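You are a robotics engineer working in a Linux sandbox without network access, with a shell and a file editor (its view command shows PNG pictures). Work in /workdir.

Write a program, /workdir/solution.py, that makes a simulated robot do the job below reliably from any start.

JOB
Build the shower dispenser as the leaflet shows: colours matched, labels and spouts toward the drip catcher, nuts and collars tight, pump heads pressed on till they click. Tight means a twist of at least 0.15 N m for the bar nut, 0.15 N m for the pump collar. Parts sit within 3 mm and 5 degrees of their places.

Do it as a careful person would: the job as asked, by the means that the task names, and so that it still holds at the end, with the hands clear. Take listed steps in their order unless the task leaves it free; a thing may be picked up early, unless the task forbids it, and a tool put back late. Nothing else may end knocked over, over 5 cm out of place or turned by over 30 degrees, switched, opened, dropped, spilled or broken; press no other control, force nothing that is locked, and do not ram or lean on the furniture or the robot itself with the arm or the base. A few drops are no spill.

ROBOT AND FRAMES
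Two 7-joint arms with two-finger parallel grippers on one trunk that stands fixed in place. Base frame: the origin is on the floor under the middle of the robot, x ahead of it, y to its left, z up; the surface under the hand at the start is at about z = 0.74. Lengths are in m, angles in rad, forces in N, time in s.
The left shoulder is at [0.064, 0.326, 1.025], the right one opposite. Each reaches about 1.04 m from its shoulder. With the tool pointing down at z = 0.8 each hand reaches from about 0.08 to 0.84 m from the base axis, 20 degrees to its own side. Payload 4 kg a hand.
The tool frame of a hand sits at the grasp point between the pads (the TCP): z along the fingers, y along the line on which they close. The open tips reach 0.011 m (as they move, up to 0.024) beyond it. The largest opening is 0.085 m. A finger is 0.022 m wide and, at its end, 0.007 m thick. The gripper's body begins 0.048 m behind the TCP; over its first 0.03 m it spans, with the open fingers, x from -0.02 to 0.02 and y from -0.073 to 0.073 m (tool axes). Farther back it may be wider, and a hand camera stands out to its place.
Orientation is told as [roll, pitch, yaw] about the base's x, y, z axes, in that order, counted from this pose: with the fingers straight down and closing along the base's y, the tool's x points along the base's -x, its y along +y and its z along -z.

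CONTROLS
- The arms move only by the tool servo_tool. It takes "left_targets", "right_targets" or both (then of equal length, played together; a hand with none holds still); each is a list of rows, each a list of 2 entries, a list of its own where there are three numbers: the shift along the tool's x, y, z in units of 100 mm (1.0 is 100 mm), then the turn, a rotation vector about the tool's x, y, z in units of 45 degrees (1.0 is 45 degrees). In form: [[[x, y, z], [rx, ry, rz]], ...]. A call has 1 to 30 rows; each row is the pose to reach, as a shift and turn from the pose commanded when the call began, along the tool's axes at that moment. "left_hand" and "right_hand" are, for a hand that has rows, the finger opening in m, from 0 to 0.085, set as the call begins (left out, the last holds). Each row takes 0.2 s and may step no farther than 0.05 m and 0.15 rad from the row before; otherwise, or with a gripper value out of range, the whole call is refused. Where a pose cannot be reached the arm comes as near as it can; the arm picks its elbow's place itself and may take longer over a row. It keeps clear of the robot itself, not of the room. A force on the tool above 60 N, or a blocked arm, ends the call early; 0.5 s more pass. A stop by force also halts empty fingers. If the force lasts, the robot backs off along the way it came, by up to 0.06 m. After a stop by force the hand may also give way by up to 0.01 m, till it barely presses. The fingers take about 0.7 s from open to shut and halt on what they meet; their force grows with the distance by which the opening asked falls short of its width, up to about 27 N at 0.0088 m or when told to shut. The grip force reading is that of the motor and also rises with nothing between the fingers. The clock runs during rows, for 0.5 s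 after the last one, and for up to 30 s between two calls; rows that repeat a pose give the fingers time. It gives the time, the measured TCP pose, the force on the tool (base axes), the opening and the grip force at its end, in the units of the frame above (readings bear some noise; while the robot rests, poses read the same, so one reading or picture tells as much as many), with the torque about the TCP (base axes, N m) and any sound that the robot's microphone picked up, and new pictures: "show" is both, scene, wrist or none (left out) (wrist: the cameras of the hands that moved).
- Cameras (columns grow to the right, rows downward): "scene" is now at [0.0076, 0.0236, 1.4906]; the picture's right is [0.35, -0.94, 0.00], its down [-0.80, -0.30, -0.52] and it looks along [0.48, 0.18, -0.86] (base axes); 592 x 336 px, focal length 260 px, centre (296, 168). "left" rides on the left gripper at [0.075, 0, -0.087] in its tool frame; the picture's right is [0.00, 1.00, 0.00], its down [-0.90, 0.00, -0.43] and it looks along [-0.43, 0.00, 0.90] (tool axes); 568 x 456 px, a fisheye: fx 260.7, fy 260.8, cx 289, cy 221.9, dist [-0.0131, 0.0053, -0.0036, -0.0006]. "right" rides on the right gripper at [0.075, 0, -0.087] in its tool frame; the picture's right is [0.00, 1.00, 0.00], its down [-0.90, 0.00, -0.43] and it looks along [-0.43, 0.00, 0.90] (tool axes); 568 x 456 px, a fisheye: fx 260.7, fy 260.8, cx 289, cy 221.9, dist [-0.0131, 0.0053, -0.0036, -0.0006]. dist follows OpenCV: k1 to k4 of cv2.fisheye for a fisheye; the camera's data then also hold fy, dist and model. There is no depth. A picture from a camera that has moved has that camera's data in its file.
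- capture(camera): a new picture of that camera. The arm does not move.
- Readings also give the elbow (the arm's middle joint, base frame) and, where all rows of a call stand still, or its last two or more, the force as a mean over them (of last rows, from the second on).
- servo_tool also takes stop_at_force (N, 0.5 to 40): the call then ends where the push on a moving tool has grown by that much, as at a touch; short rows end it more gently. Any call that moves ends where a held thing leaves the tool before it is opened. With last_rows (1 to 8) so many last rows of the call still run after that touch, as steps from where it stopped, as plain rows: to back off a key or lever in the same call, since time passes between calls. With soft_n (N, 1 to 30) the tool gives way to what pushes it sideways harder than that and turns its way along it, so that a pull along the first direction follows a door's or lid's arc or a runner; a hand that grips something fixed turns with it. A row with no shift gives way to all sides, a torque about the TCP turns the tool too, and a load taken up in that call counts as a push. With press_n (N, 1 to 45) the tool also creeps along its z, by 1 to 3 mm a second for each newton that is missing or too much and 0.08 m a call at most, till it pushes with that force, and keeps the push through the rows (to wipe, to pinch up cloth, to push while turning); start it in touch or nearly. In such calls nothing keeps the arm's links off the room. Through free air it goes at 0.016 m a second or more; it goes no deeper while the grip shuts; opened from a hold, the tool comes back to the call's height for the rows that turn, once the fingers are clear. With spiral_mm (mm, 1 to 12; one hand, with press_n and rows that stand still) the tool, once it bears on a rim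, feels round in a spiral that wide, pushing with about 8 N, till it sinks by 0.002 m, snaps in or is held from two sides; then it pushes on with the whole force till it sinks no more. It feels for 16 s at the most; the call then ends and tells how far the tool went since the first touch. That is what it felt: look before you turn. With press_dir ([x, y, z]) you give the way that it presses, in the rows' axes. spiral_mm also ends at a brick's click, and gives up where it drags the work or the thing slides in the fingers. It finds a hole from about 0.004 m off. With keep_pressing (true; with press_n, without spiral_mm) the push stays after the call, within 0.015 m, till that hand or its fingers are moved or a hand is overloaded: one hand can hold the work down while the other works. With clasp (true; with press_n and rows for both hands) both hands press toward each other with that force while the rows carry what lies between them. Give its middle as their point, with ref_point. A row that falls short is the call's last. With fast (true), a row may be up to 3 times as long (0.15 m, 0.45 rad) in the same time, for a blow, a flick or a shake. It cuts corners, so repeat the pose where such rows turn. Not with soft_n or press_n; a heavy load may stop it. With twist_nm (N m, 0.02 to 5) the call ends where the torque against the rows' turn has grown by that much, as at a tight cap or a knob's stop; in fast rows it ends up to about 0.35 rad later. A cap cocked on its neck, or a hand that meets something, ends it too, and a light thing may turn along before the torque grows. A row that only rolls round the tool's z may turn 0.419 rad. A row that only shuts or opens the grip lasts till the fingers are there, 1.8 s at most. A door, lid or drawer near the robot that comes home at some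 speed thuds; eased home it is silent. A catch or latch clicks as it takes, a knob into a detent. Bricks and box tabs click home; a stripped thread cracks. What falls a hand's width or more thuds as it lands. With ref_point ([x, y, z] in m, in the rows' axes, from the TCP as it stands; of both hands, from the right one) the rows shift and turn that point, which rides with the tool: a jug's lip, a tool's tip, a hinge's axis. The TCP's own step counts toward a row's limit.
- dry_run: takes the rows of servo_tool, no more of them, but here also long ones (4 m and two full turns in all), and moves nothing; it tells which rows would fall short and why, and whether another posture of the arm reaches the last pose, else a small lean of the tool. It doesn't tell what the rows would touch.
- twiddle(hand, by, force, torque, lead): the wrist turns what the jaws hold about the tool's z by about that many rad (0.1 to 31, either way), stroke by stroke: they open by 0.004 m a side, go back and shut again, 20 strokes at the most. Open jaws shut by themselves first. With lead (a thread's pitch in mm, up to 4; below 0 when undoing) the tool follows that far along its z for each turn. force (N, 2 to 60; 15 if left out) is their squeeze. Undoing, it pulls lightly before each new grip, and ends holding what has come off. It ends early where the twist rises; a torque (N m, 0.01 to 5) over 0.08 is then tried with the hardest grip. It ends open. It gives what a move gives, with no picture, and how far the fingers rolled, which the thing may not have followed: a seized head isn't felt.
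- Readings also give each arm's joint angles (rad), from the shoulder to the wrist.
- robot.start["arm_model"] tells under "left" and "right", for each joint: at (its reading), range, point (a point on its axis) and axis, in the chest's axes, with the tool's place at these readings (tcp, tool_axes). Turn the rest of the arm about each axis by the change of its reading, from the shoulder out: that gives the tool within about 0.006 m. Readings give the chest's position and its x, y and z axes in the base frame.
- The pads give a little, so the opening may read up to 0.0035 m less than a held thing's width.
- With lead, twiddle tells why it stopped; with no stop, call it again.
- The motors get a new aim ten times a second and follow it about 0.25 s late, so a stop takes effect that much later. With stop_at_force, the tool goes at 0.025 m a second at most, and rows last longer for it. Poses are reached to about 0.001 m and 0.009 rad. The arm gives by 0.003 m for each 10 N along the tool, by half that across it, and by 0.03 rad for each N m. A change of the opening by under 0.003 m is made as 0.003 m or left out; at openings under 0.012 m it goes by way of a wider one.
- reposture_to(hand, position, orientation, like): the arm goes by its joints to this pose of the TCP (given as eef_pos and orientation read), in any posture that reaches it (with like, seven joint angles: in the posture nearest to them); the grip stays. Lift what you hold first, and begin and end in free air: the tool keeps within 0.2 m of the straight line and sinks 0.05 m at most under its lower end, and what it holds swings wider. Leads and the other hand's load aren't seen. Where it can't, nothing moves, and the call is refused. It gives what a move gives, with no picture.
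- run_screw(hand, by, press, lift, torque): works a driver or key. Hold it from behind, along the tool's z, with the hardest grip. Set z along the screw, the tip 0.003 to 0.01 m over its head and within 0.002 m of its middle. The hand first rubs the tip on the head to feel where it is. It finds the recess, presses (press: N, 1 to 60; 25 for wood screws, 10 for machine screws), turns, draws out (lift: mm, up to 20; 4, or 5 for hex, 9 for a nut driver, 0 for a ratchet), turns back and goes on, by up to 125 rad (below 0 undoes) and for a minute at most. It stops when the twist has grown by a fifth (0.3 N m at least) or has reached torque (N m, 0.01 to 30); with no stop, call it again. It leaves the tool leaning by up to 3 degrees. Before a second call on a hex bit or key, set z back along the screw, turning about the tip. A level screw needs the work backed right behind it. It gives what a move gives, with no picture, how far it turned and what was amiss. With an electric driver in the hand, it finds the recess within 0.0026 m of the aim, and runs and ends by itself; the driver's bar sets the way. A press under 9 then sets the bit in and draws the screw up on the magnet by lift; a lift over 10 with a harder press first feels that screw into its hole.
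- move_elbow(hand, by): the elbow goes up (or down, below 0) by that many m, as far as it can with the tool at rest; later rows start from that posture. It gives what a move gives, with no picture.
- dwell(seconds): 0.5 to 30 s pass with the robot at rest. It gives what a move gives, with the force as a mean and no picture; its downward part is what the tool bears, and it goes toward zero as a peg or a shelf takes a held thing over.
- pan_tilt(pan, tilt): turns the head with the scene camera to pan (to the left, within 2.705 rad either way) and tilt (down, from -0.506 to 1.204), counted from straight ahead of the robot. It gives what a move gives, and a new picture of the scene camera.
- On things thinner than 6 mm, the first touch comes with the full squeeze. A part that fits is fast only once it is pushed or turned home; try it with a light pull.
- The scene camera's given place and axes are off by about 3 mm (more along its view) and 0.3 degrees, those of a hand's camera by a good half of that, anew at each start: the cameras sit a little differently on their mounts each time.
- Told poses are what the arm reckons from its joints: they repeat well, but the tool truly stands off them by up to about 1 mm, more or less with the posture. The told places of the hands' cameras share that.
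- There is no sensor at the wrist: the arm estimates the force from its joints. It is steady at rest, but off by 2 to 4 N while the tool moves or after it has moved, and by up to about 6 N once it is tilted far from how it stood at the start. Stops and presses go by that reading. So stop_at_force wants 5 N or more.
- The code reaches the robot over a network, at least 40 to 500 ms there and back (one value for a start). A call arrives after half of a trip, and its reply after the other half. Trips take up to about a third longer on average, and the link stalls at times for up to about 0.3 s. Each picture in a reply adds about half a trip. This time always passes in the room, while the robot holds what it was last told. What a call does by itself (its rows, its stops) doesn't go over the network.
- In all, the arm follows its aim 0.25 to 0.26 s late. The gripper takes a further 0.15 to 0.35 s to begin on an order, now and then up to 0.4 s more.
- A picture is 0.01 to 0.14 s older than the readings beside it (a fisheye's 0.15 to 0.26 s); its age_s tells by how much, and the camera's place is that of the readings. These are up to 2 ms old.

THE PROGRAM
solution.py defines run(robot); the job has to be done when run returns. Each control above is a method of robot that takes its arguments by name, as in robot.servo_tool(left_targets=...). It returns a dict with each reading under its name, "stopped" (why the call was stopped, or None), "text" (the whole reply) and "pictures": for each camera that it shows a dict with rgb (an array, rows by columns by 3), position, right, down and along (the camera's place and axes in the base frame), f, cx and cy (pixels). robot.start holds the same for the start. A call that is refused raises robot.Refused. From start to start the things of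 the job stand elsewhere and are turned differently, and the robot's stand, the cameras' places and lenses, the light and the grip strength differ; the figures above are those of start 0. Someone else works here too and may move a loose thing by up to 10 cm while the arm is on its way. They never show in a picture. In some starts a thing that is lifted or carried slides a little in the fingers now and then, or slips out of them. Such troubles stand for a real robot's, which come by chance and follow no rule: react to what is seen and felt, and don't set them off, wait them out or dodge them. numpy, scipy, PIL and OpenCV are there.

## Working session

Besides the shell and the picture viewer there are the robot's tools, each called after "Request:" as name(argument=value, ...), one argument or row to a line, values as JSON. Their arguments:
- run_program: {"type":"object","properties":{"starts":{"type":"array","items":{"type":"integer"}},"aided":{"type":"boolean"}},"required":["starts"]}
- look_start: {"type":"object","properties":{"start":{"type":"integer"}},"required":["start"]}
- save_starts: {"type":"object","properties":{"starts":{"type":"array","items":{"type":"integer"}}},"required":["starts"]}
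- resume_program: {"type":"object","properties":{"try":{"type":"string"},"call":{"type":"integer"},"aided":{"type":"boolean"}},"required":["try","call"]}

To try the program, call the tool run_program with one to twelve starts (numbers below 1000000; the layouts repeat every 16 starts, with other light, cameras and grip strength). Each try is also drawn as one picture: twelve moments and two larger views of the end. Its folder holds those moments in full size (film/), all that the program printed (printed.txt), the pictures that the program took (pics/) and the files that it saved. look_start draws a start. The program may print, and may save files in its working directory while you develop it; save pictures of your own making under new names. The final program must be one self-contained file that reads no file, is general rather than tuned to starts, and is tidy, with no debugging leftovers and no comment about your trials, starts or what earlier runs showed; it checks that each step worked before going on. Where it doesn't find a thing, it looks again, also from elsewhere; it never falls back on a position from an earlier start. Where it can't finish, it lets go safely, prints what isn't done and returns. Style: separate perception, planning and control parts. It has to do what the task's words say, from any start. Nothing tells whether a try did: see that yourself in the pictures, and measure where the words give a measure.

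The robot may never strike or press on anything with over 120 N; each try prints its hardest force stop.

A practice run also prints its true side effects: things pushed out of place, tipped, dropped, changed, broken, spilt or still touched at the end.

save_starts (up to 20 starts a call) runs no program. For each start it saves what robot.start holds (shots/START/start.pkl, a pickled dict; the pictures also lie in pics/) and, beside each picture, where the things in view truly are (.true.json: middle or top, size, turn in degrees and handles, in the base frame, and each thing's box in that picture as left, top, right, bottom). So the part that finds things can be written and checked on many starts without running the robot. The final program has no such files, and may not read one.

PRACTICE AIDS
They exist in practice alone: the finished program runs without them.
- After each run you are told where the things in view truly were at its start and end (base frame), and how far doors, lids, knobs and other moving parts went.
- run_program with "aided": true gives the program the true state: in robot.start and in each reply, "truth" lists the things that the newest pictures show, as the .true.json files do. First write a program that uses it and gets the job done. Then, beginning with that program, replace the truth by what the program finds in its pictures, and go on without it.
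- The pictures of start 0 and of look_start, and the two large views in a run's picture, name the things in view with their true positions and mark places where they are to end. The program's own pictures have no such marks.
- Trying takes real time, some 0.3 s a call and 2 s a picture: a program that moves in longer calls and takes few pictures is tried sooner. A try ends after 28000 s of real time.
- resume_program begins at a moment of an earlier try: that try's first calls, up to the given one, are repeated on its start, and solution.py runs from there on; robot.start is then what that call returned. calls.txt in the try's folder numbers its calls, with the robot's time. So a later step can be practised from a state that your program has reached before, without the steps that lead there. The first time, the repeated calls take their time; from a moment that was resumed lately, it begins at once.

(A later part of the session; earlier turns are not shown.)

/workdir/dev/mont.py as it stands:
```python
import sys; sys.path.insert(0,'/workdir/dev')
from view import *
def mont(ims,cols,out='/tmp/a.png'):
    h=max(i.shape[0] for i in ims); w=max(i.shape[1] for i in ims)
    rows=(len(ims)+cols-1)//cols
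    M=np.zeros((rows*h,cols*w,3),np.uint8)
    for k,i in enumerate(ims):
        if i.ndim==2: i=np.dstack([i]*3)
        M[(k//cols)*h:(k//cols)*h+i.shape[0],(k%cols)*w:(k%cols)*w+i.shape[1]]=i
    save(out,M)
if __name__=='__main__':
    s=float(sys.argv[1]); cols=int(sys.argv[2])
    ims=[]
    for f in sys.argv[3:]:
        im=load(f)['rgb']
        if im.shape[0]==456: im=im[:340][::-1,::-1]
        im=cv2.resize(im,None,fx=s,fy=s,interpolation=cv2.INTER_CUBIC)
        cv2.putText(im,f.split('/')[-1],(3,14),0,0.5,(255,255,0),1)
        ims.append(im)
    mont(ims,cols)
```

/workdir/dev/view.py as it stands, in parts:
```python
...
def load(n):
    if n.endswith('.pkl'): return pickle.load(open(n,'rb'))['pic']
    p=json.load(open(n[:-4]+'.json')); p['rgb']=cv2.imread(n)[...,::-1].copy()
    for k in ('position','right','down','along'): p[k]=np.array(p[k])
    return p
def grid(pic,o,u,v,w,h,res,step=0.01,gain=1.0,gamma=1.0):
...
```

Request:
run_program(
  starts=[0],
)

```text
start 0: the program ran to its end; ended at 257 s after 170 calls; force stops 0; side effects: none; picture: runs/006_start0/film.png
truly, at the start (base frame, m): dispenser stand middle [0.419, 0.262, 0.804], turned 69.0 degrees; drip catcher middle [0.416, 0.569, 0.753], turned -90.0 degrees; locking bar middle [0.341, 0.569, 0.76], turned -90.0 degrees; shampoo flask middle [0.506, 0.484, 0.808], turned -90.0 degrees; marker ring middle [0.327, -0.02, 0.748], turned -90.0 degrees; pump core middle [0.545, 0.02, 0.812], turned -90.0 degrees; conditioner flask middle [0.506, 0.654, 0.808], turned -90.0 degrees; marker ring middle [0.327, -0.085, 0.748], turned -90.0 degrees; pump core middle [0.545, -0.05, 0.812], turned -90.0 degrees; shower gel flask middle [0.506, 0.569, 0.808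], turned -90.0 degrees; marker ring middle [0.327, 0.045, 0.748], turned -90.0 degrees; pump core middle [0.545, -0.12, 0.812], turned -90.0 degrees; bar nut middle [0.327, -0.148, 0.75], turned -90.0 degrees; bar nut middle [0.392, -0.148, 0.75], turned -90.0 degrees; pump collar middle [0.392, 0.045, 0.753], turned -90.0 degrees; pump head middle [0.46, 0.012, 0.755], turned -90.0 degrees
truly, at the end (base frame, m): dispenser stand middle [0.419, 0.262, 0.804], turned 69.0 degrees; drip catcher middle [0.416, 0.569, 0.753], turned -90.0 degrees; locking bar middle [0.341, 0.569, 0.76], turned -90.0 degrees; shampoo flask middle [0.506, 0.484, 0.808], turned -90.0 degrees; marker ring middle [0.327, -0.02, 0.748], turned -90.0 degrees; pump core middle [0.545, 0.02, 0.812], turned -90.0 degrees; conditioner flask middle [0.506, 0.654, 0.808], turned -90.0 degrees; marker ring middle [0.327, -0.085, 0.748], turned -90.0 degrees; pump core middle [0.545, -0.05, 0.812], turned -90.0 degrees; shower gel flask middle [0.506, 0.569, 0.808], turned -90.0 degrees; marker ring middle [0.327, 0.045, 0.748], turned -90.0 degrees; pump core middle [0.545, -0.12, 0.812], turned -90.0 degrees; bar nut middle [0.327, -0.148, 0.75], turned -90.0 degrees; bar nut middle [0.392, -0.148, 0.75], turned -90.0 degrees; pump collar middle [0.392, 0.045, 0.753], turned -90.0 degrees; pump head middle [0.46, 0.012, 0.755], turned -90.0 degrees
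716, 2.89]
right_elbow: [0.031, -0.5822, 1.361]
chest position: [0.0001, -0.0, 1.0249]
chest axes: [[1.0, 0.0, 0.0], [0.0, 1.0, 0.0], [0.0, 0.0, 1.0]]
head pan, tilt: [0.354, 1.03]
0 [-0.4 -0.7]2 [0.6 0.6]2 [-0.3 -0.1]0 [-0.2 -0.2]0 [-0.6 -0. ]0 [-0.   0.5]0
1 [-0.6 -0.5]2 [0.6 0.2]4 [0.5 0.1]-5 [-0.4  0. ]0 [-0.1  0.3]0 [-0.8 -0.1]0
2 [ 0.1 -0.3]2 [-0.3 -0. ]0 [-0.1 -0. ]0 [ 0.1 -0. ]0 [-0.6 -0. ]0 [ 0.2 -0.1]0
3 [-0.2 -0.5]0 [-0.3  0.5]0 [ 0.3 -0.4]0 [ 0.4 -0.3]0 [0.1 0. ]0 [-0.  -0.4]0
4 [-0.  -0.6]-3 [-0.5  0.5]-3 [-0.1 -0.6]-3 [-0.  -0.1]6 [-0.   0.4]6 [0.2 0.1]6
5 [-0.2  0.1]-4 [-0.4  0.2]6 [ 0.1 -0.3]-1 [ 0.8 -0.5]-1 [ 0.8 -0.5]-1 [ 0.7 -0.3]-1
6 [-0.3 -0.7]-2 [0.1 1.1]-2 [-0.1 -0.9]-2 [0.1 0.6]-2 [-0.   0.4]-2 [-0.1  0.3]-2
7 [-0.9  0.2]-2 [ 0.3 -0.4]-1 [ 0.1 -0.5]-2 [0.5 0.1]5 [0.2 0.6]5 [-0.1  0.4]5
8 [-0.5 -0.3]0 [-0.6 -0.3]0 [0.8 0.2]0 [-0.4 -0.2]0 [-0.6 -0.3]0 [-0.1  0.4]0
9 [-0.5 -0.4]-1 [0.3 0.1]-1 [0.1 0.1]0 [0.1 0.1]-1 [0.2 0.1]-1 [-0.3  0.2]-1
10 [-0.3 -0.4]3 [-0.1 -0.3]-6 [-0.2 -0.4]3 [-0.4  0.9]3 [-0.2  0.4]3 [-0.4  0.5]3
11 [-0.6 -0.5]-1 [0.3 0.5]1 [0.4 0.3]1 [-0.9 -0.2]1 [-0.5 -0.6]1 [-0.2 -0.6]1
12 [-0.4  0.2]-2 [-0.4  0.2]-2 [-0.3 -0. ]-2 [-0.4  0.1]-2 [ 0.5 -0. ]-2 [-0.1 -0. ]-2
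13 [-0.8  0. ]1 [0.6 0.3]1 [-0.  -0.3]1 [-0.  -0.3]-1 [-0.1 -0.2]-1 [ 0.3 -0.5]1
14 [-0.7 -0.4]2 [-0.5  0.2]-3 [0.2 0.2]-1 [0.5 0.5]-1 [0.1 0.2]-1 [ 0.4 -0.2]-1
15 [-0.6  0.5]0 [-0.2 -0.7]0 [0.5 0.7]0 [-0.6 -0.5]0 [-0.3 -0.7]0 [-0.5 -0.5]0
16 [-0.5 -0.1]2 [-0.3 -0.2]2 [-0.3 -0.2]2 [0.6 0.4]2 [0.4 1.2]-7 [0.5 0.8]-7
17 [-0.5 -0.1]4 [0.2 0.2]-5 [-0.7  0.2]5 [0.7 0.5]-5 [-0.1  0.2]-5 [0.3 0.2]-5
18 [-0.4  0.3]-1 [-0.3 -0.7]-1 [-0.1  0. ]-1 [-0.   0.1]-1 [ 0.1 -0.4]-1 [0.3 0.3]-1
19 [-0.7 -0.7]0 [-0.2  0.5]0 [0.6 0.4]0 [-0.4  0.2]0 [-0.3  0. ]0 [-0.2 -0.2]0
20 [-0.4 -0.4]0 [-0.4 -0.3]0 [0.3 0.2]0 [0.1 0. ]0 [-0.5  0.2]0 [-0.7  0.3]0
21 [-0.2  0.6]2 [-0.3 -0.3]2 [-0.1 -0.5]-7 [ 0.3 -0.4]3 [-0.2  0.5]3 [0.4 0.1]3
22 [-0.7 -0.3]-1 [ 0.2 -0. ]1 [ 0.1 -0. ]1 [ 0.5 -0. ]1 [-0.1  0.1]1 [ 0.2 -0. ]1
23 [-1.  -0.1]-1 [1.1 0.8]-2 [-0.3 -1. ]-3 [-0.2  0.8]5 [-0.2  0.7]5 [0.1 0.9]5
[[0.45 0.43 0.27 2.1  2.2  1.97]
 [0.39 0.47 0.49 2.22 2.21 2.36]
 [0.31 0.35 0.43 2.64 2.43 1.62]
 [0.34 0.38 0.46 2.74 2.16 2.33]
 [0.39 0.44 0.46 2.74 2.25 3.  ]
 [0.32 0.37 0.35 2.71 2.36 3.  ]]
[[0.63 0.41 0.35 2.88 2.17 2.  ]
 [0.46 0.45 0.33 3.73 3.09 2.69]
 [0.37 0.46 0.55 3.13 4.34 3.06]
 [0.51 0.38 0.45 3.35 4.31 2.84]
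 [0.31 0.44 0.36 3.39 4.43 2.84]
 [0.4  0.42 0.44 3.32 4.61 2.81]]
```

```bash
cd /workdir; head -32 runs/006_start0/printed.txt | cut -c1-200
```

```text
t: 13.4
left_eef_pos: [0.45, 0.3002, 1.1003]
left_orientation: [0.004, -0.002, -0.004]
left_ft_force: [-0.3, -1.5, -1.4]
left_torque: [0.25, -0.11, 0.12]
left_grip_width: 0.0851
left_gripper_force: 0.0
left_joint angles: [-0.239, 0.209, -0.401, 1.466, 0.086, 1.482, 2.985]
left_elbow: [0.1409, 0.356, 1.4368]
right_eef_pos: [0.3308, -0.4991, 1.1009]
right_orientation: [0.0, -0.002, 0.002]
right_ft_force: [-0.9, 0.4, -0.3]
right_torque: [0.07, -0.06, -0.13]
right_grip_width: 0.0851
right_gripper_force: 0.0
right_joint angles: [-1.632, 0.661, -1.909, 1.642, 0.627, 1.716, 2.89]
right_elbow: [0.031, -0.5822, 1.361]
chest position: [0.0001, -0.0, 1.0249]
chest axes: [[1.0, 0.0, 0.0], [0.0, 1.0, 0.0], [0.0, 0.0, 1.0]]
head pan, tilt: [0.354, 1.03]
0 [-0.4 -0.7]2 [0.6 0.6]2 [-0.3 -0.1]0 [-0.2 -0.2]0 [-0.6 -0. ]0 [-0.   0.5]0
1 [-0.6 -0.5]2 [0.6 0.2]4 [0.5 0.1]-5 [-0.4  0. ]0 [-0.1  0.3]0 [-0.8 -0.1]0
2 [ 0.1 -0.3]2 [-0.3 -0. ]0 [-0.1 -0. ]0 [ 0.1 -0. ]0 [-0.6 -0. ]0 [ 0.2 -0.1]0
3 [-0.2 -0.5]0 [-0.3  0.5]0 [ 0.3 -0.4]0 [ 0.4 -0.3]0 [0.1 0. ]0 [-0.  -0.4]0
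4 [-0.  -0.6]-3 [-0.5  0.5]-3 [-0.1 -0.6]-3 [-0.  -0.1]6 [-0.   0.4]6 [0.2 0.1]6
5 [-0.2  0.1]-4 [-0.4  0.2]6 [ 0.1 -0.3]-1 [ 0.8 -0.5]-1 [ 0.8 -0.5]-1 [ 0.7 -0.3]-1
6 [-0.3 -0.7]-2 [0.1 1.1]-2 [-0.1 -0.9]-2 [0.1 0.6]-2 [-0.   0.4]-2 [-0.1  0.3]-2
7 [-0.9  0.2]-2 [ 0.3 -0.4]-1 [ 0.1 -0.5]-2 [0.5 0.1]5 [0.2 0.6]5 [-0.1  0.4]5
8 [-0.5 -0.3]0 [-0.6 -0.3]0 [0.8 0.2]0 [-0.4 -0.2]0 [-0.6 -0.3]0 [-0.1  0.4]0
9 [-0.5 -0.4]-1 [0.3 0.1]-1 [0.1 0.1]0 [0.1 0.1]-1 [0.2 0.1]-1 [-0.3  0.2]-1
10 [-0.3 -0.4]3 [-0.1 -0.3]-6 [-0.2 -0.4]3 [-0.4  0.9]3 [-0.2  0.4]3 [-0.4  0.5]3
11 [-0.6 -0.5]-1 [0.3 0.5]1 [0.4 0.3]1 [-0.9 -0.2]1 [-0.5 -0.6]1 [-0.2 -0.6]1
```

```bash
cd /workdir; mkdir -p exp; cat > exp/core.py <<'E'
import pickle
import cv2
import numpy as np
from scipy.ndimage import gaussian_filter1d
from scipy.optimize import least_squares
from scipy.spatial.transform import Rotation
np.set_printoptions(suppress=True,linewidth=200)
UP = np.array([0.0, 0.0, 1.0])
DOWNWARD = np.diag([-1.0, 1.0, -1.0])
def rot(v): return Rotation.from_rotvec(v).as_matrix()
def rotvec(m): return Rotation.from_matrix(m).as_rotvec()
def heading(a): return np.array([np.cos(a), np.sin(a), 0.0])
def wrap(a, period=2*np.pi): return (a + period/2) % period - period/2
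def tip_reach(w): return 0.011 + 0.05715*(np.cos(np.arcsin((w/2-0.0056)/0.05715)) - 0.766)
def tool_axes(yaw, lean=(0,0,0)): return rot(np.asarray(lean,float)) @ rot(UP*yaw) @ DOWNWARD

class View:
    def __init__(self, picture, mount=np.zeros(6)):
        self.picture = picture
        self.image = picture['rgb'].astype(np.float32)
        self.remount(mount)
    def remount(self, mount):
        p = self.picture
        told = np.column_stack([p['right'], p['down'], p['along']])
        self.position = p['position'] + told @ mount[:3]
        self.axes = told @ rot(mount[3:])
    def project(self, points):
        p = self.picture
        x, y, z = np.moveaxis((np.asarray(points) - self.position) @ self.axes, -1, 0)
        r = np.hypot(x, y) + 1e-12
        th = np.arctan2(r, z); k = p['dist']; t2 = th*th
        s = th*(1 + t2*(k[0] + t2*(k[1] + t2*(k[2] + t2*k[3]))))/r
        return np.stack([p['cx'] + p['f']*s*x, p['cy'] + p['fy']*s*y], -1)
    def sample(self, uv):
        uv = uv.astype(np.float32)
        return cv2.remap(self.image, uv[..., 0], uv[..., 1], cv2.INTER_CUBIC)

def fitc(view,c,r,span=0.003):
    c=np.array(c,float)
    for sp in (span,span/2,0.001):
        a=np.linspace(0,2*np.pi,72,endpoint=False); n=np.stack([np.cos(a),np.sin(a),0*a],1)
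        t=np.linspace(-sp-.001,sp+.001,81)
        s=view.sample(view.project(c+n[:,None]*(r+t)[None,:,None]))
        g=gaussian_filter1d(s,0.0003/(t[1]-t[0]),axis=1,order=1); g=np.linalg.norm(g,axis=2)
        g[:,np.abs(t)>sp]=0; k=g.argmax(1); i=np.arange(len(a))
        y0,y1,y2=g[i,k-1],g[i,k],g[i,k+1]; d=t[k]+(t[1]-t[0])*np.clip(.5*(y0-y2)/(y0-2*y1+y2-1e-9),-.5,.5)
        A=np.c_[n[:,:2],np.ones(len(a))]; w=np.ones(len(a))
        for sc in (sp,sp/2,sp/4,.0003,.0002,.0002):
            x=np.linalg.lstsq(A*w[:,None],d*w,rcond=None)[0]; e=d-A@x; w=1/(1+(e/sc)**2)
        c[:2]+=x[:2]; r+=x[2]
    return c,r,np.mean(np.abs(e)<0.00025)

def circ(view,c,radii,half=0.005,res=0.0002):
    c=np.array(c,float); n=int((max(radii)+half+0.002)/res)
    g=np.arange(-n,n+1)*res
    im=view.sample(view.project(c+g[None,:,None]*[1,0,0]+g[:,None,None]*[0,1,0]))
    im=cv2.GaussianBlur(im,(0,0),1.2)
    gx=cv2.Sobel(im,-1,1,0)/8; gy=cv2.Sobel(im,-1,0,1)/8
    a=(gx*gx).sum(2); b=(gy*gy).sum(2); m=a+b+3.0
    f1=(a-b)/m; f2=2*(gx*gy).sum(2)/m
    k=int(max(radii)/res)+3; yy,xx=np.mgrid[-k:k+1,-k:k+1]; rr=np.hypot(xx,yy)*res; ph=np.arctan2(yy,xx)
    w=sum(np.exp(-((rr-r)/0.0003)**2/2) for r in radii); w/=w.sum()
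    s=cv2.filter2D(f1,-1,(w*np.cos(2*ph)).astype(np.float32))+cv2.filter2D(f2,-1,(w*np.sin(2*ph)).astype(np.float32))
    h=int(half/res); s=s[n-h:n+h+1,n-h:n+h+1]; i,j=np.unravel_index(s.argmax(),s.shape)
    c0=c+[(j-h)*res,(i-h)*res,0]
    c1,r,q=fitc(view,c0,radii[0],0.001)
    print('  circ',np.round(c1,4),'coarse d',np.round((c0-c1)[:2]*1000,2),'r',round(r*1000,2),'q',round(q,2),'s',round(float(s.max()),2))
    return c1

class Arm:
    def __init__(self, robot, name):
        self.robot, self.name = robot, name
        self.mount = np.zeros(6)
        self.read(robot.start)
        self.aim, self.aim_axes = self.position.copy(), self.axes.copy()
        self.yaw = 0.0; self.lean=np.zeros(3)
        q=self.joints; 
        self.yaw=self.reply[name+'_orientation'][2]
        if name=='left' and self.yaw<0 and q[6]<1.0: self.yaw+=2*np.pi
    def read(self, reply):
        n = self.name; self.reply = reply
        self.position = np.array(reply[n+'_eef_pos'])
        self.axes = Rotation.from_euler('xyz', reply[n+'_orientation']).as_matrix() @ DOWNWARD
        self.force = np.array(reply[n+'_ft_force']); self.width = reply[n+'_grip_width']; self.joints = reply[n+'_joint angles']
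        self.torque=np.array(reply[n+'_torque'])
    def sync(self):
        self.aim, self.aim_axes = self.position.copy(), self.axes.copy()
        y=Rotation.from_matrix(self.axes@DOWNWARD).as_euler('xyz')[2]
        self.yaw+=wrap(y-self.yaw)
    def move(self, position=None, yaw=None, lean=None, opening=None, step=0.04, hold=0, **kw):
        p0,y0,l0=self.aim.copy(),self.yaw,self.lean
        p1=p0 if position is None else np.array(position,float); y1=y0 if yaw is None else yaw; l1=l0 if lean is None else np.array(lean,float)
        n=max(1,int(np.ceil(max(np.linalg.norm(p1-p0)/step,(abs(y1-y0)+np.linalg.norm(l1-l0))/0.135))))
        ts=[k/n for k in range(1,n+1)]+[1]*hold
        while ts:
            ch,ts=(ts,[]) if len(ts)<=22 else (ts[:18],ts[18:])
            rows=[[list(self.aim_axes.T@(p0+(p1-p0)*t-self.aim)*10),list(rotvec(self.aim_axes.T@tool_axes(y0+(y1-y0)*t,l0+(l1-l0)*t))/(np.pi/4))] for t in ch]
            a={self.name+'_targets':rows}
            if opening is not None: a[self.name+'_hand']=float(opening); opening=None
            k=dict(kw)
            if ts: k.pop('show',None)
            self.read(self.robot.servo_tool(**a,**k)); t=ch[-1]
            start=self.aim
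            self.aim,self.yaw,self.lean=p0+(p1-p0)*t,y0+(y1-y0)*t,l0+(l1-l0)*t; self.aim_axes=tool_axes(self.yaw,self.lean)
            off=self.position-self.aim
            if self.reply['stopped'] or np.linalg.norm(off)>0.003 or 'press_n' in kw:
                d=self.aim-start
                if 'stop_at_force' in kw and np.linalg.norm(d)>1e-5:
                    d/=np.linalg.norm(d); self.aim=self.aim+d*(off@d)
                else: self.sync()
                if self.reply['stopped']: print('  STOP',self.reply['stopped'][:90]); break
            else:
                self.aim=self.aim+0.3*off; self.aim_axes=rot(0.3*rotvec(self.axes@self.aim_axes.T))@self.aim_axes
        return self.reply
    def settle(self,p,tol=0.00035,tries=5,**kw):
        p=np.array(p,float)
        for i in range(tries):
            self.move(p,**kw); e=self.position-p
            if np.hypot(e[0],e[1])<tol: break
        print('  settle',i,np.round(e*1000,1))
    def look(self,*a,**kw):
        self.move(*a,hold=2,show='wrist',**kw)
        return View(self.reply['pictures'][self.name],self.mount)
    def look_down(self,p,yaw,z,**kw):
        c=np.array([p[0],p[1],z])+0.075*heading(yaw)
        return self.look(c,yaw,**kw)
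    def say(self,tag):
        extra={k:v for k,v in self.reply.items() if not k.startswith(('left_','right_','chest','head','left joints','right joints')) and k not in('text','pictures','truth','stopped')}
        print(tag,'p',self.position,'F',self.force,'T',self.torque,'w',self.width,'gf',self.reply[self.name+'_gripper_force'],extra)
# start 4 mount, camera frame
M=np.array([[0,1,0],[-.9024,0,-.4309],[-.4309,0,.9024]]).T
MOUNT4=np.r_[M.T@[-0.74,-0.57,0.56],M.T@[-2.09,-1.88,-3.16]]*1e-3
E
cat > exp/m1.py <<'E'
def run(robot):
    L=Arm(robot,'left'); R=Arm(robot,'right'); L.mount=MOUNT4
    R.move([0.33,-0.5,1.1])
    sy=np.radians(-91); u=heading(sy); v=heading(sy+np.pi/2); o=np.array([.461,.215,.75])+v*.027
    V=L.look([0.46,0.215,0.9],0.3)
    D=[circ(V,o+u*.072*k,[.0162]) for k in (-1,0,1)]
    o=np.mean(D,0); d=D[2]-D[0]; sy=np.arctan2(d[1],d[0]); u=heading(sy); v=heading(sy+np.pi/2); print('stand',o,sy,np.linalg.norm(d))
    def at(p,z): return np.array([p[0],p[1],z])
    # catcher
    L.move([0.46,0.215,0.95],np.pi/2); L.move([0.414,0.519,0.95]); L.look([0.414,0.519,0.82],opening=0.055)
    zt=0.744+0.008+tip_reach(.034)
    L.move([0.414,0.519,zt]); L.move(opening=0.0,hold=4); L.say('catcher gripped')
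    L.look([0.414,0.519,0.95]); seat=o-v*0.064
    L.move(at(seat,0.95),sy+np.pi); L.look(at(seat,0.81)); L.settle(at(seat,zt+0.014))
    L.move(at(seat,zt),step=0.003,stop_at_force=6); L.say('catcher down'); print('floor',L.position[2]-zt+0.744)
    L.move(opening=0.046,hold=2); L.look(at(seat,0.95))
    for k,p in ((-1,(0.505,0.435)),(0,(0.505,0.605)),(1,(0.505,0.52))):
        L.move(at(L.aim,1.0)); V=L.look_down(p,np.pi/2,0.92,opening=0.075); c=circ(V,at(p,0.872),[.012,.0095])
        L.move(at(c,0.92)); zt=0.836; L.move(at(c,zt)); L.move(opening=0.0,hold=4); L.say('flask gripped')
        L.look(at(c,1.0)); t=o+u*.072*k
        L.move(at(t,1.0),sy+np.pi); L.look(at(t,zt+0.04)); L.settle(at(t,zt+0.024))
        L.move(at(t,zt),step=0.003,stop_at_force=6); L.say('flask down'); print('floor',L.position[2]-zt+0.744)
        L.move(opening=0.065,hold=2); L.look(at(t,0.93))
    # bar
    L.move(at(L.aim,0.95)); V=L.look_down((0.34,0.52),np.pi/2,0.95); V=L.look_down((0.34,0.52),np.pi/2,0.84,opening=0.065)
    H=[circ(V,[0.34,0.52+.072*k,.764],[.0142]) for k in (-1,0,1)]
    c=np.mean(H,0); d=H[2]-H[0]; by=np.arctan2(d[1],d[0]); print('bar',c,by,np.linalg.norm(d))
    zt=0.7565+tip_reach(.044)
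    L.move(at(c,0.82),by); L.settle(at(c,zt)); L.move(opening=0.0,hold=4); L.say('bar gripped')
    L.look(at(c,0.95)); L.move(at(o,0.95),sy+np.pi); L.look(at(o,0.91)); L.settle(at(o,0.903))
    L.move(at(o,0.872),step=0.003,stop_at_force=6); L.say('bar down'); print('floor',L.position[2]-zt+0.756)
    L.look()
    L.move(opening=0.06,hold=2); L.look(at(o,0.93))
    for k in (-1,1):
        V=L.look_down(o+u*.122*k,0.3,0.90); circ(V,at(o+u*.122*k,0.869),[.003],0.002)
E
cat exp/core.py exp/m1.py > solution.py
```

```text
(no output)
```

Request:
run_program(
  starts=[4],
)

```text
start 4: the program ran to its end; ended at 126 s after 71 calls; force stops 0; side effects: none; picture: runs/007_start4/film.png
truly, at the start (base frame, m): dispenser stand middle [0.461, 0.215, 0.804], turned -91.0 degrees; drip catcher middle [0.415, 0.52, 0.753], turned -90.0 degrees; locking bar middle [0.34, 0.52, 0.76], turned -90.0 degrees; shampoo flask middle [0.505, 0.435, 0.808], turned -90.0 degrees; marker ring middle [0.328, -0.062, 0.748], turned -87.0 degrees; pump core middle [0.544, -0.011, 0.812], turned -87.0 degrees; conditioner flask middle [0.505, 0.605, 0.808], turned -90.0 degrees; marker ring middle [0.332, -0.127, 0.748], turned -87.0 degrees; pump core middle [0.548, -0.081, 0.812], turned -87.0 degrees; shower gel flask middle [0.505, 0.52, 0.808], turned -90.0 degrees; marker ring middle [0.325, 0.003, 0.748], turned -87.0 degrees; pump core middle [0.551, -0.151, 0.812], turned -87.0 degrees; bar nut middle [0.335, -0.19, 0.75], turned -87.0 degrees; bar nut middle [0.4, -0.187, 0.75], turned -87.0 degrees; pump collar middle [0.39, 0.006, 0.753], turned -87.0 degrees; pump head middle [0.459, -0.023, 0.755], turned -87.0 degrees
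truly, at the end (base frame, m): dispenser stand middle [0.461, 0.215, 0.804], turned -91.0 degrees; drip catcher middle [0.425, 0.216, 0.761], turned -91.0 degrees; locking bar middle [0.488, 0.213, 0.879], turned -91.0 degrees; shampoo flask middle [0.489, 0.286, 0.816], turned -91.0 degrees; marker ring middle [0.328, -0.062, 0.748], turned -87.0 degrees; pump core middle [0.544, -0.011, 0.812], turned -87.0 degrees; conditioner flask middle [0.489, 0.214, 0.816], turned -91.0 degrees; marker ring middle [0.332, -0.127, 0.748], turned -87.0 degrees; pump core middle [0.548, -0.081, 0.812], turned -87.0 degrees; shower gel flask middle [0.488, 0.143, 0.816], turned -91.0 degrees; marker ring middle [0.325, 0.003, 0.748], turned -87.0 degrees; pump core middle [0.551, -0.151, 0.812], turned -87.0 degrees; bar nut middle [0.335, -0.19, 0.75], turned -87.0 degrees; bar nut middle [0.4, -0.187, 0.75], turned -87.0 degrees; pump collar middle [0.39, 0.006, 0.753], turned -87.0 degrees; pump head middle [0.459, -0.023, 0.755], turned -87.0 degrees
 as was asked; the c
flask down p [0.4892 0.2856 0.8435] F [-2.7 -0.8  3.1] T [ 0.13 -0.47  0.14] w 0.05 gf 30.3 {'t': 45.3, 'stopped in row 8 (left hand)': "the force on the tool changed by as much as was asked; the commanded pose now lies on the row's line, as far along as the tool got"}
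floor 0.7515000000000001
  circ [0.5044 0.6042 0.872 ] coarse d [0.01 0.02] r 12.01 q 0.78 s 0.95
flask gripped p [0.5047 0.6034 0.8366] F [-1.9 -1.1  1.4] T [ 0.11 -0.43  0.02] w 0.05 gf 31.1 {'t': 57.5}
  settle 4 [ 0.4 -0.   0.5]
  STOP stopped in row 8 (left hand): the force on the tool changed by as much as was asked; the c
flask down p [0.4882 0.2135 0.8447] F [-1.8 -2.1  1.1] T [ 0.35 -0.32  0.22] w 0.05 gf 30.7 {'t': 70.6, 'stopped in row 8 (left hand)': "the force on the tool changed by as much as was asked; the commanded pose now lies on the row's line, as far along as the tool got"}
floor 0.7527
  circ [0.5044 0.5192 0.872 ] coarse d [-0.03 -0.05] r 12.04 q 0.96 s 0.96
flask gripped p [0.5043 0.5188 0.8366] F [-3.4  0.2 -0.6] T [-0.04 -0.49  0.15] w 0.05 gf 30.3 {'t': 82.6}
  settle 0 [-0.1 -0.1 -0.3]
  STOP stopped in row 8 (left hand): the force on the tool changed by as much as was asked; the c
flask down p [0.4872 0.1411 0.8448] F [-5.3 -1.1  0.9] T [ 0.07 -0.68  0.13] w 0.05 gf 30.8 {'t': 92.5, 'stopped in row 8 (left hand)': "the force on the tool changed by as much as was asked; the commanded pose now lies on the row's line, as far along as the tool got"}
floor 0.7528
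  circ [0.3392 0.4508 0.764 ] coarse d [-0.02 -2.96] r 11.35 q 0.4 s 0.44
  circ [0.3393 0.5192 0.764 ] coarse d [ 0.09 -0.02] r 14.24 q 0.94 s 0.98
  circ [0.3394 0.5909 0.764 ] coarse d [-0.15  0.05] r 14.22 q 0.82 s 0.95
bar [0.33929704 0.52031086 0.764     ] 1.5698836809049215 0.14018362446335333
  settle 0 [-0.3 -0.1  0. ]
bar gripped p [0.3391 0.5204 0.7787] F [-1.4 -0.7  0.3] T [ 0.06 -0.22  0.11] w 0.044 gf 30.7 {'t': 106.0}
  settle 0 [ 0.   0.1 -0.5]
  STOP stopped in row 4 (left hand): the force on the tool changed by as much as was asked; the c
bar down p [0.4887 0.213  0.9004] F [-2.9  0.1 -0.7] T [-0.07 -0.48  0.19] w 0.044 gf 30.4 {'t': 115.8, 'stopped in row 4 (left hand)': "the force on the tool changed by as much as was asked; the commanded pose now lies on the row's line, as far along as the tool got"}
floor 0.8779305530899093
  circ [0.4879 0.3348 0.869 ] coarse d [-0.04  0.24] r 3.2 q 0.5 s 0.61
  circ [0.4862 0.0924 0.869 ] coarse d [-0.54  0.48] r 2.28 q 0.57 s 0.59
```

```bash
cd /workdir; head -30 runs/007_start4/printed.txt | cut -c1-200; ls runs/007_start4/pics/*png | xargs -n1 basename | tr '\n' ' '; tail -1 runs/007_start4/calls.txt
```

```text
  circ [0.4892 0.2861 0.75  ] coarse d [ 0.05 -0.18] r 16.29 q 0.65 s 0.96
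  circ [0.4881 0.2134 0.75  ] coarse d [ 0.05 -0.1 ] r 16.17 q 0.85 s 0.94
  circ [0.4872 0.1408 0.75  ] coarse d [-0.03 -0.06] r 16.15 q 0.67 s 0.95
stand [0.48817136 0.21344356 0.75      ] -1.584833112774646 0.1453150726120621
catcher gripped p [0.4141 0.5189 0.7752] F [-3.5 -0.4  0.1] T [ 0.   -0.66  0.17] w 0.034 gf 31.2 {'t': 14.9}
  settle 0 [-0.1  0.3  0.1]
  STOP stopped in row 4 (left hand): the force on the tool changed by as much as was asked; the c
catcher down p [0.4245 0.2144 0.7833] F [-3.4 -1.1  1.4] T [ 0.15 -0.73  0.16] w 0.034 gf 30.7 {'t': 23.8, 'stopped in row 4 (left hand)': "the force on the tool changed by as much as was asked; the c
floor 0.7520754491259378
  circ [0.5042 0.4343 0.872 ] coarse d [ 0.01 -0.08] r 12.07 q 1.0 s 0.97
flask gripped p [0.5041 0.4346 0.8354] F [-2.8 -1.7  0.8] T [ 0.27 -0.38  0.1 ] w 0.05 gf 30.7 {'t': 35.7}
  settle 1 [ 0.3 -0.1  0.4]
  STOP stopped in row 8 (left hand): the force on the tool changed by as much as was asked; the c
flask down p [0.4892 0.2856 0.8435] F [-2.7 -0.8  3.1] T [ 0.13 -0.47  0.14] w 0.05 gf 30.3 {'t': 45.3, 'stopped in row 8 (left hand)': "the force on the tool changed by as much as was asked; the comm
floor 0.7515000000000001
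  circ [0.5044 0.6042 0.872 ] coarse d [0.01 0.02] r 12.01 q 0.78 s 0.95
flask gripped p [0.5047 0.6034 0.8366] F [-1.9 -1.1  1.4] T [ 0.11 -0.43  0.02] w 0.05 gf 31.1 {'t': 57.5}
  settle 4 [ 0.4 -0.   0.5]
  STOP stopped in row 8 (left hand): the force on the tool changed by as much as was asked; the c
flask down p [0.4882 0.2135 0.8447] F [-1.8 -2.1  1.1] T [ 0.35 -0.32  0.22] w 0.05 gf 30.7 {'t': 70.6, 'stopped in row 8 (left hand)': "the force on the tool changed by as much as was asked; the comm
floor 0.7527
  circ [0.5044 0.5192 0.872 ] coarse d [-0.03 -0.05] r 12.04 q 0.96 s 0.96
flask gripped p [0.5043 0.5188 0.8366] F [-3.4  0.2 -0.6] T [-0.04 -0.49  0.15] w 0.05 gf 30.3 {'t': 82.6}
  settle 0 [-0.1 -0.1 -0.3]
  STOP stopped in row 8 (left hand): the force on the tool changed by as much as was asked; the c
flask down p [0.4872 0.1411 0.8448] F [-5.3 -1.1  0.9] T [ 0.07 -0.68  0.13] w 0.05 gf 30.8 {'t': 92.5, 'stopped in row 8 (left hand)': "the force on the tool changed by as much as was asked; the comm
floor 0.7528
  circ [0.3392 0.4508 0.764 ] coarse d [-0.02 -2.96] r 11.35 q 0.4 s 0.44
  circ [0.3393 0.5192 0.764 ] coarse d [ 0.09 -0.02] r 14.24 q 0.94 s 0.98
  circ [0.3394 0.5909 0.764 ] coarse d [-0.15  0.05] r 14.22 q 0.82 s 0.95
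000_left.png 000_right.png 000_scene.png 002_left.png 006_left.png 010_left.png 013_left.png 018_left.png 020_left.png 025_left.png 028_left.png 034_left.png 037_left.png 042_left.png 045_left.png 055_left.png 057_left.png 062_left.png 065_left.png 070_left.png 073_left.png 074_left.png 079_left.png 082_left.png 086_left.png 088_left.png 089_left.png 091_left.png 71 125.8 s servo_tool
```

```bash
cd /workdir; python3 dev/mont.py 1.05 3 runs/007_start4/pics/{013,028,074,082,086,088,089,091,020}_left.png
```

```text
(no output)
```

View /tmp/a.png

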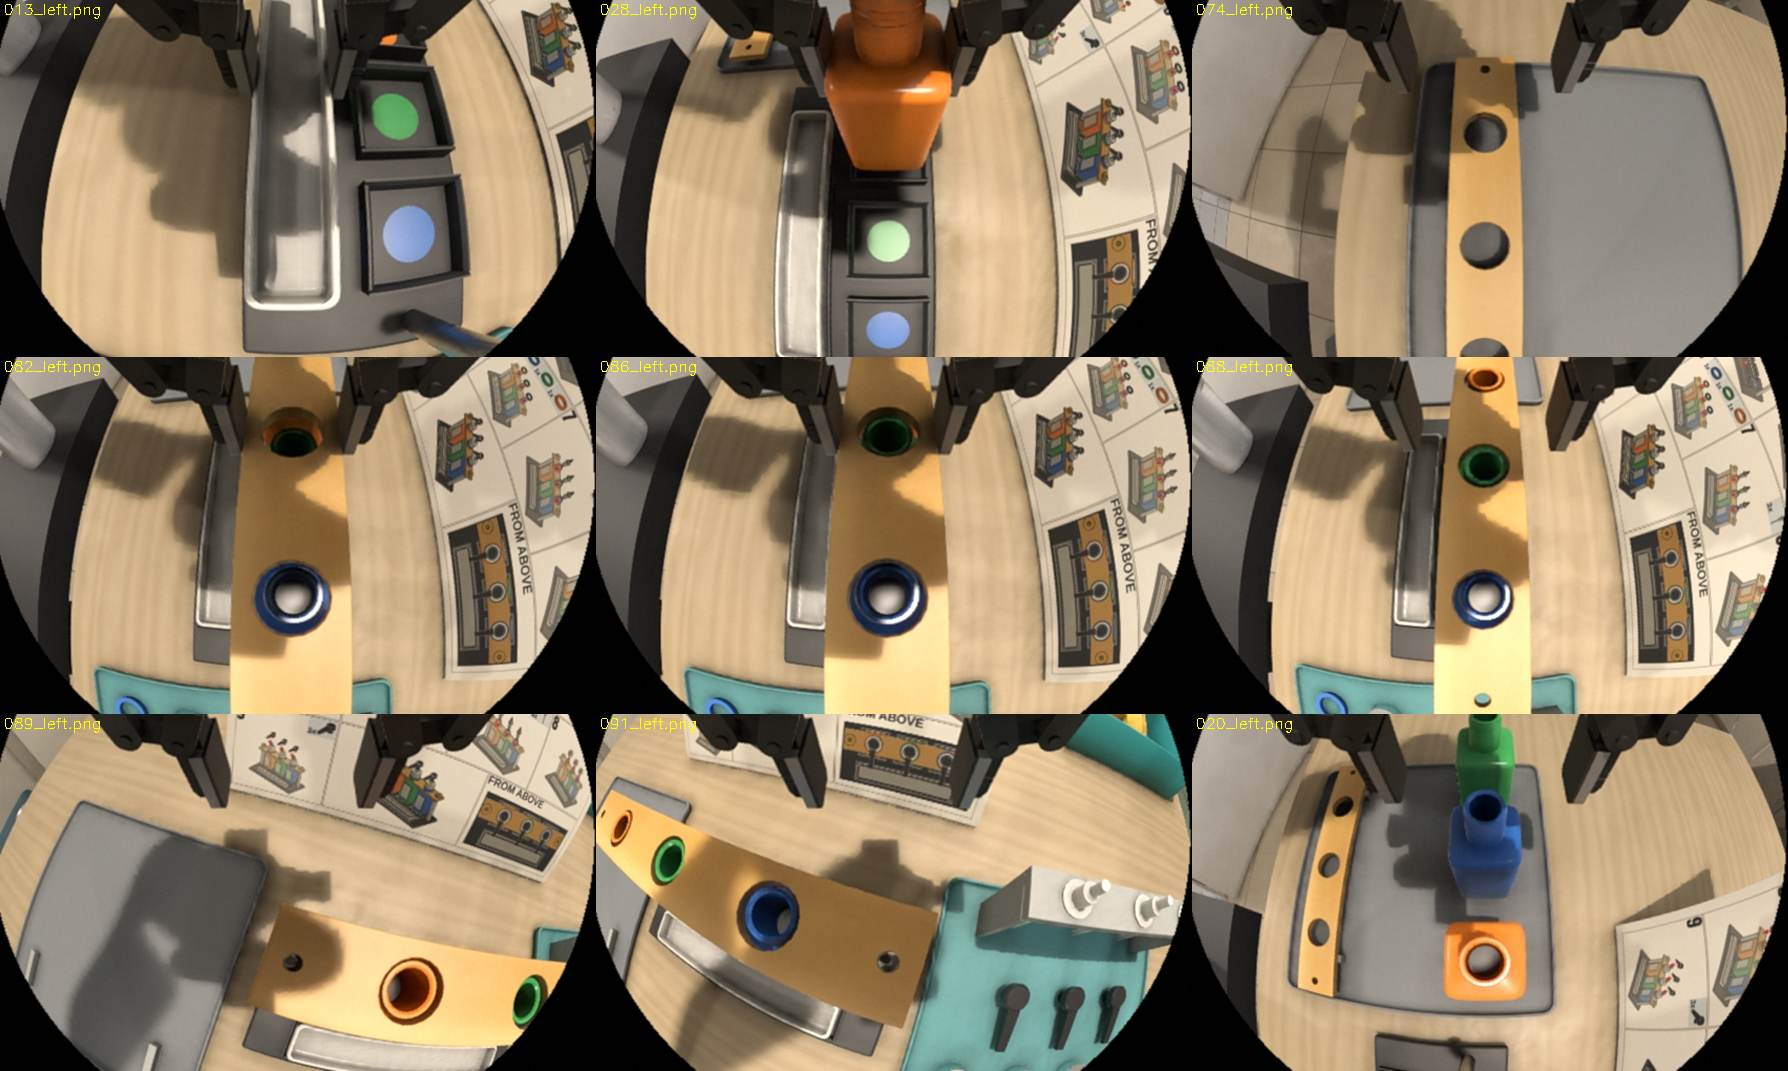

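View /workdir/runs/007_start4/film.png

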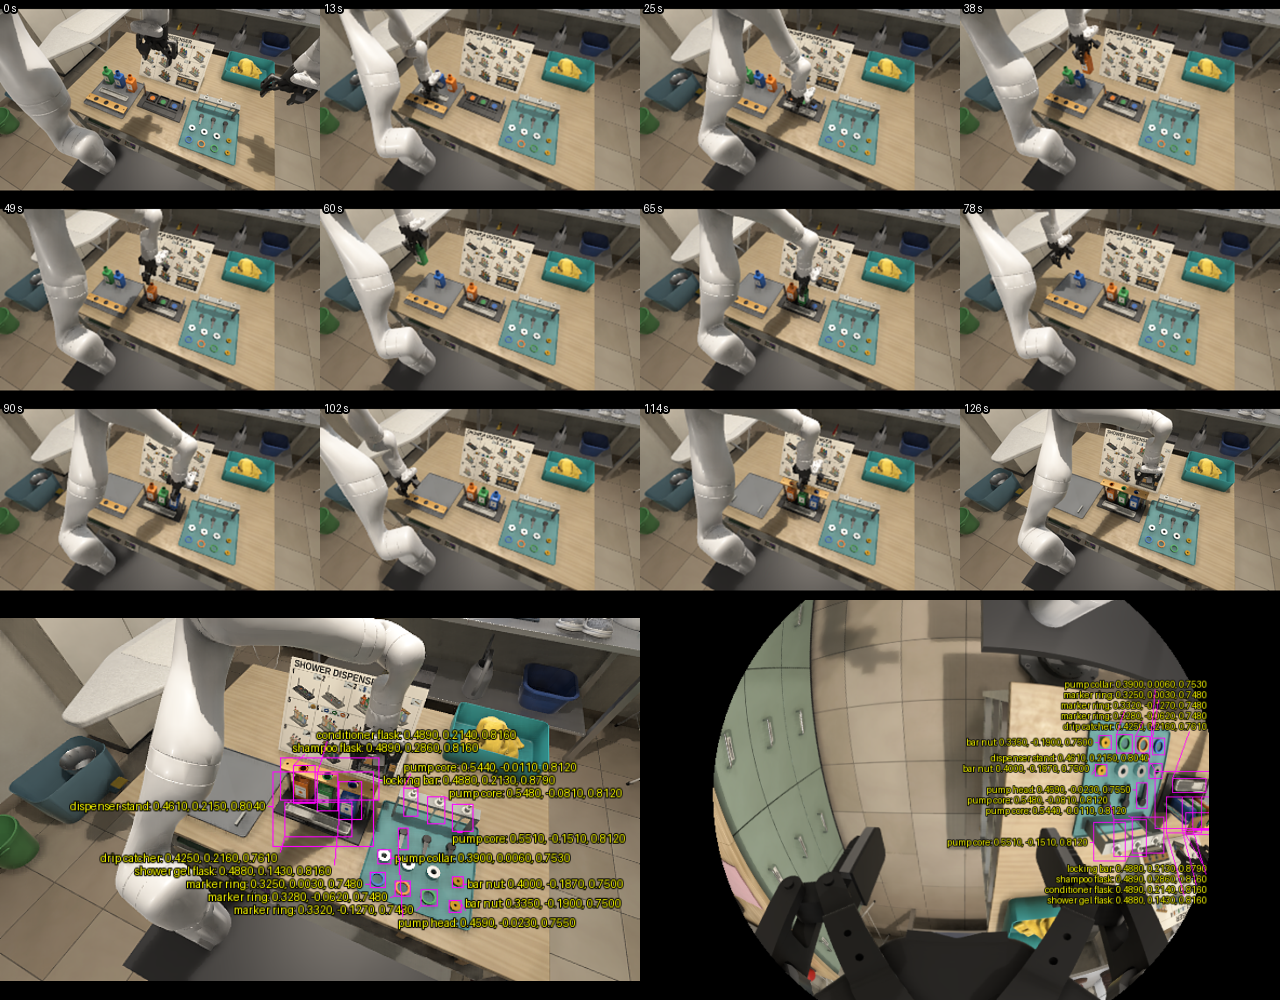

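```bash
cd /workdir; tail -14 runs/007_start4/calls.txt; ls runs/007_start4/film; python3 -c "
from PIL import Image; print(Image.open('runs/007_start4/film/00_0s.png').size)"
```

```text
58 102.0 s servo_tool
59 103.3 s servo_tool
60 104.3 s servo_tool
61 106.0 s servo_tool
62 108.0 s servo_tool
63 111.3 s servo_tool
64 113.5 s servo_tool
65 114.5 s servo_tool
66 115.8 s servo_tool
67 117.1 s servo_tool
68 118.8 s servo_tool
69 120.2 s servo_tool
70 123.3 s servo_tool
71 125.8 s servo_tool
00_0s.png
01_13s.png
02_25s.png
03_38s.png
04_49s.png
05_60s.png
06_65s.png
07_78s.png
08_90s.png
09_102s.png
10_114s.png
11_126s.png
(640, 400)
```

```bash
cd /workdir; cat > exp/m1b.py <<'E'
def tr(L,names=('locking bar',)):
    for t in L.reply.get('truth',[]):
        if any(n in t['name'] for n in names): print('    T',t['name'],t['centre'],t['yaw'],t['tilt'],t['foot_top_z'])
def run(robot):
    L=Arm(robot,'left'); L.mount=MOUNT4
    L.look(); tr(L,('bar','flask'))
    for i in range(5):
        L.move(L.aim-[0,0,0.03],step=0.002,stop_at_force=6+2*i); L.say('down'); L.look(); tr(L,('locking bar',))
    tr(L,('flask','stand'))
E
cat exp/core.py exp/m1b.py > solution.py
python3 -c "
import sys; sys.path.insert(0,'dev')
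from mont import *
ims=[]
for f,c,z in [('086',(0.487,0.142),0.88),('086',(0.487,0.142),0.886),('086',(0.488,0.214),0.88),('089',(0.489,0.286),0.88),('091',(0.487,0.142),0.88),('074',(0.34,0.52),0.764)]:
    ims.append(grid(load(f'runs/007_start4/pics/{f}_left.png'),[*c,z],[1,0,0],[0,1,0],0.04,0.04,0.0001,step=0.005,gamma=0.6))
mont(ims,3)"
```

```text
(no output)
```

Request:
resume_program(
  try="runs/007_start4",
  call=66,
  aided=true,
)

```text
start 4: the program ran to its end; ended at 134 s after 11 calls; force stops 0; side effects: pd bar is still touched; picture: runs/008_start4/film.png
truly, at the start (base frame, m): dispenser stand middle [0.461, 0.215, 0.804], turned -91.0 degrees; drip catcher middle [0.415, 0.52, 0.753], turned -90.0 degrees; locking bar middle [0.34, 0.52, 0.76], turned -90.0 degrees; shampoo flask middle [0.505, 0.435, 0.808], turned -90.0 degrees; marker ring middle [0.328, -0.062, 0.748], turned -87.0 degrees; pump core middle [0.544, -0.011, 0.812], turned -87.0 degrees; conditioner flask middle [0.505, 0.605, 0.808], turned -90.0 degrees; marker ring middle [0.332, -0.127, 0.748], turned -87.0 degrees; pump core middle [0.548, -0.081, 0.812], turned -87.0 degrees; shower gel flask middle [0.505, 0.52, 0.808], turned -90.0 degrees; marker ring middle [0.325, 0.003, 0.748], turned -87.0 degrees; pump core middle [0.551, -0.151, 0.812], turned -87.0 degrees; bar nut middle [0.335, -0.19, 0.75], turned -87.0 degrees; bar nut middle [0.4, -0.187, 0.75], turned -87.0 degrees; pump collar middle [0.39, 0.006, 0.753], turned -87.0 degrees; pump head middle [0.459, -0.023, 0.755], turned -87.0 degrees
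truly, at the end (base frame, m): dispenser stand middle [0.461, 0.215, 0.804], turned -91.0 degrees; drip catcher middle [0.425, 0.216, 0.761], turned -91.0 degrees; locking bar middle [0.489, 0.213, 0.853], turned -91.0 degrees; shampoo flask middle [0.489, 0.286, 0.816], turned -91.0 degrees; marker ring middle [0.328, -0.062, 0.748], turned -87.0 degrees; pump core middle [0.544, -0.011, 0.812], turned -87.0 degrees; conditioner flask middle [0.489, 0.214, 0.816], turned -91.0 degrees; marker ring middle [0.332, -0.127, 0.748], turned -87.0 degrees; pump core middle [0.548, -0.081, 0.812], turned -87.0 degrees; shower gel flask middle [0.488, 0.143, 0.816], turned -91.0 degrees; marker ring middle [0.325, 0.003, 0.748], turned -87.0 degrees; pump core middle [0.551, -0.151, 0.812], turned -87.0 degrees; bar nut middle [0.335, -0.19, 0.75], turned -87.0 degrees; bar nut middle [0.4, -0.187, 0.75], turned -87.0 degrees; pump collar middle [0.39, 0.006, 0.753], turned -87.0 degrees; pump head middle [0.459, -0.023, 0.755], turned -87.0 degrees
ng bar [0.488, 0.213, 0.881] -91.0 2 [0.874, 0.889]
    T shampoo flask [0.489, 0.286, 0.816] -91.0 0 [0.752, 0.88]
    T conditioner flask [0.489, 0.214, 0.816] -91.0 0 [0.752, 0.88]
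    T shower gel flask [0.488, 0.143, 0.816] -91.0 0 [0.752, 0.88]
    T bar nut [0.335, -0.19, 0.75] -87.0 0 [0.744, 0.757]
    T bar nut [0.4, -0.187, 0.75] -87.0 0 [0.744, 0.757]
  STOP stopped in row 4 (left hand): the force on the tool changed by as much as was asked; the c
down p [0.489  0.2136 0.8975] F [-3.6 -2.4 -0.1] T [ 0.24 -0.61  0.27] w 0.044 gf 30.9 {'t': 118.7, 'stopped in row 4 (left hand)': "the force on the tool changed by as much as was asked; the commanded pose now lies on the row's line, as far along as the tool got"}
    T locking bar [0.488, 0.212, 0.88] -91.0 2 [0.87, 0.889]
  STOP stopped in row 5 (left hand): the force on the tool changed by as much as was asked; the c
down p [0.4885 0.213  0.8968] F [-2.9 -0.7 -0.2] T [ 0.03 -0.3   0.24] w 0.044 gf 29.7 {'t': 121.6, 'stopped in row 5 (left hand)': "the force on the tool changed by as much as was asked; the commanded pose now lies on the row's line, as far along as the tool got"}
    T locking bar [0.489, 0.212, 0.879] -91.0 2 [0.869, 0.889]
down p [0.4885 0.2136 0.8711] F [-4.6  2.8  7.9] T [ 0.14 -0.43  0.15] w 0.044 gf 31.1 {'t': 126.8}
    T locking bar [0.488, 0.213, 0.853] -91.0 0 [0.849, 0.857]
  STOP stopped in row 5 (left hand): the force on the tool changed by as much as was asked; the c
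down p [0.4885 0.2137 0.8711] F [-3.2  1.   0.9] T [ 0.14 -0.58  0.07] w 0.044 gf 30.7 {'t': 129.7, 'stopped in row 5 (left hand)': "the force on the tool changed by as much as was asked; the commanded pose now lies on the row's line, as far along as the tool got"}
    T locking bar [0.488, 0.213, 0.853] -91.0 0 [0.849, 0.857]
  STOP stopped in row 6 (left hand): the force on the tool changed by as much as was asked; the c
down p [0.4888 0.2138 0.8711] F [-1.5  0.2  2.6] T [-0.33 -0.24  0.02] w 0.044 gf 31.0 {'t': 132.8, 'stopped in row 6 (left hand)': "the force on the tool changed by as much as was asked; the commanded pose now lies on the row's line, as far along as the tool got"}
    T locking bar [0.489, 0.213, 0.853] -91.0 0 [0.849, 0.857]
    T dispenser stand [0.461, 0.215, 0.804] -91.0 0 [0.74, 0.869]
    T shampoo flask [0.489, 0.286, 0.816] -91.0 0 [0.752, 0.88]
    T conditioner flask [0.489, 0.214, 0.816] -91.0 0 [0.752, 0.88]
    T shower gel flask [0.488, 0.143, 0.816] -91.0 0 [0.752, 0.88]
```

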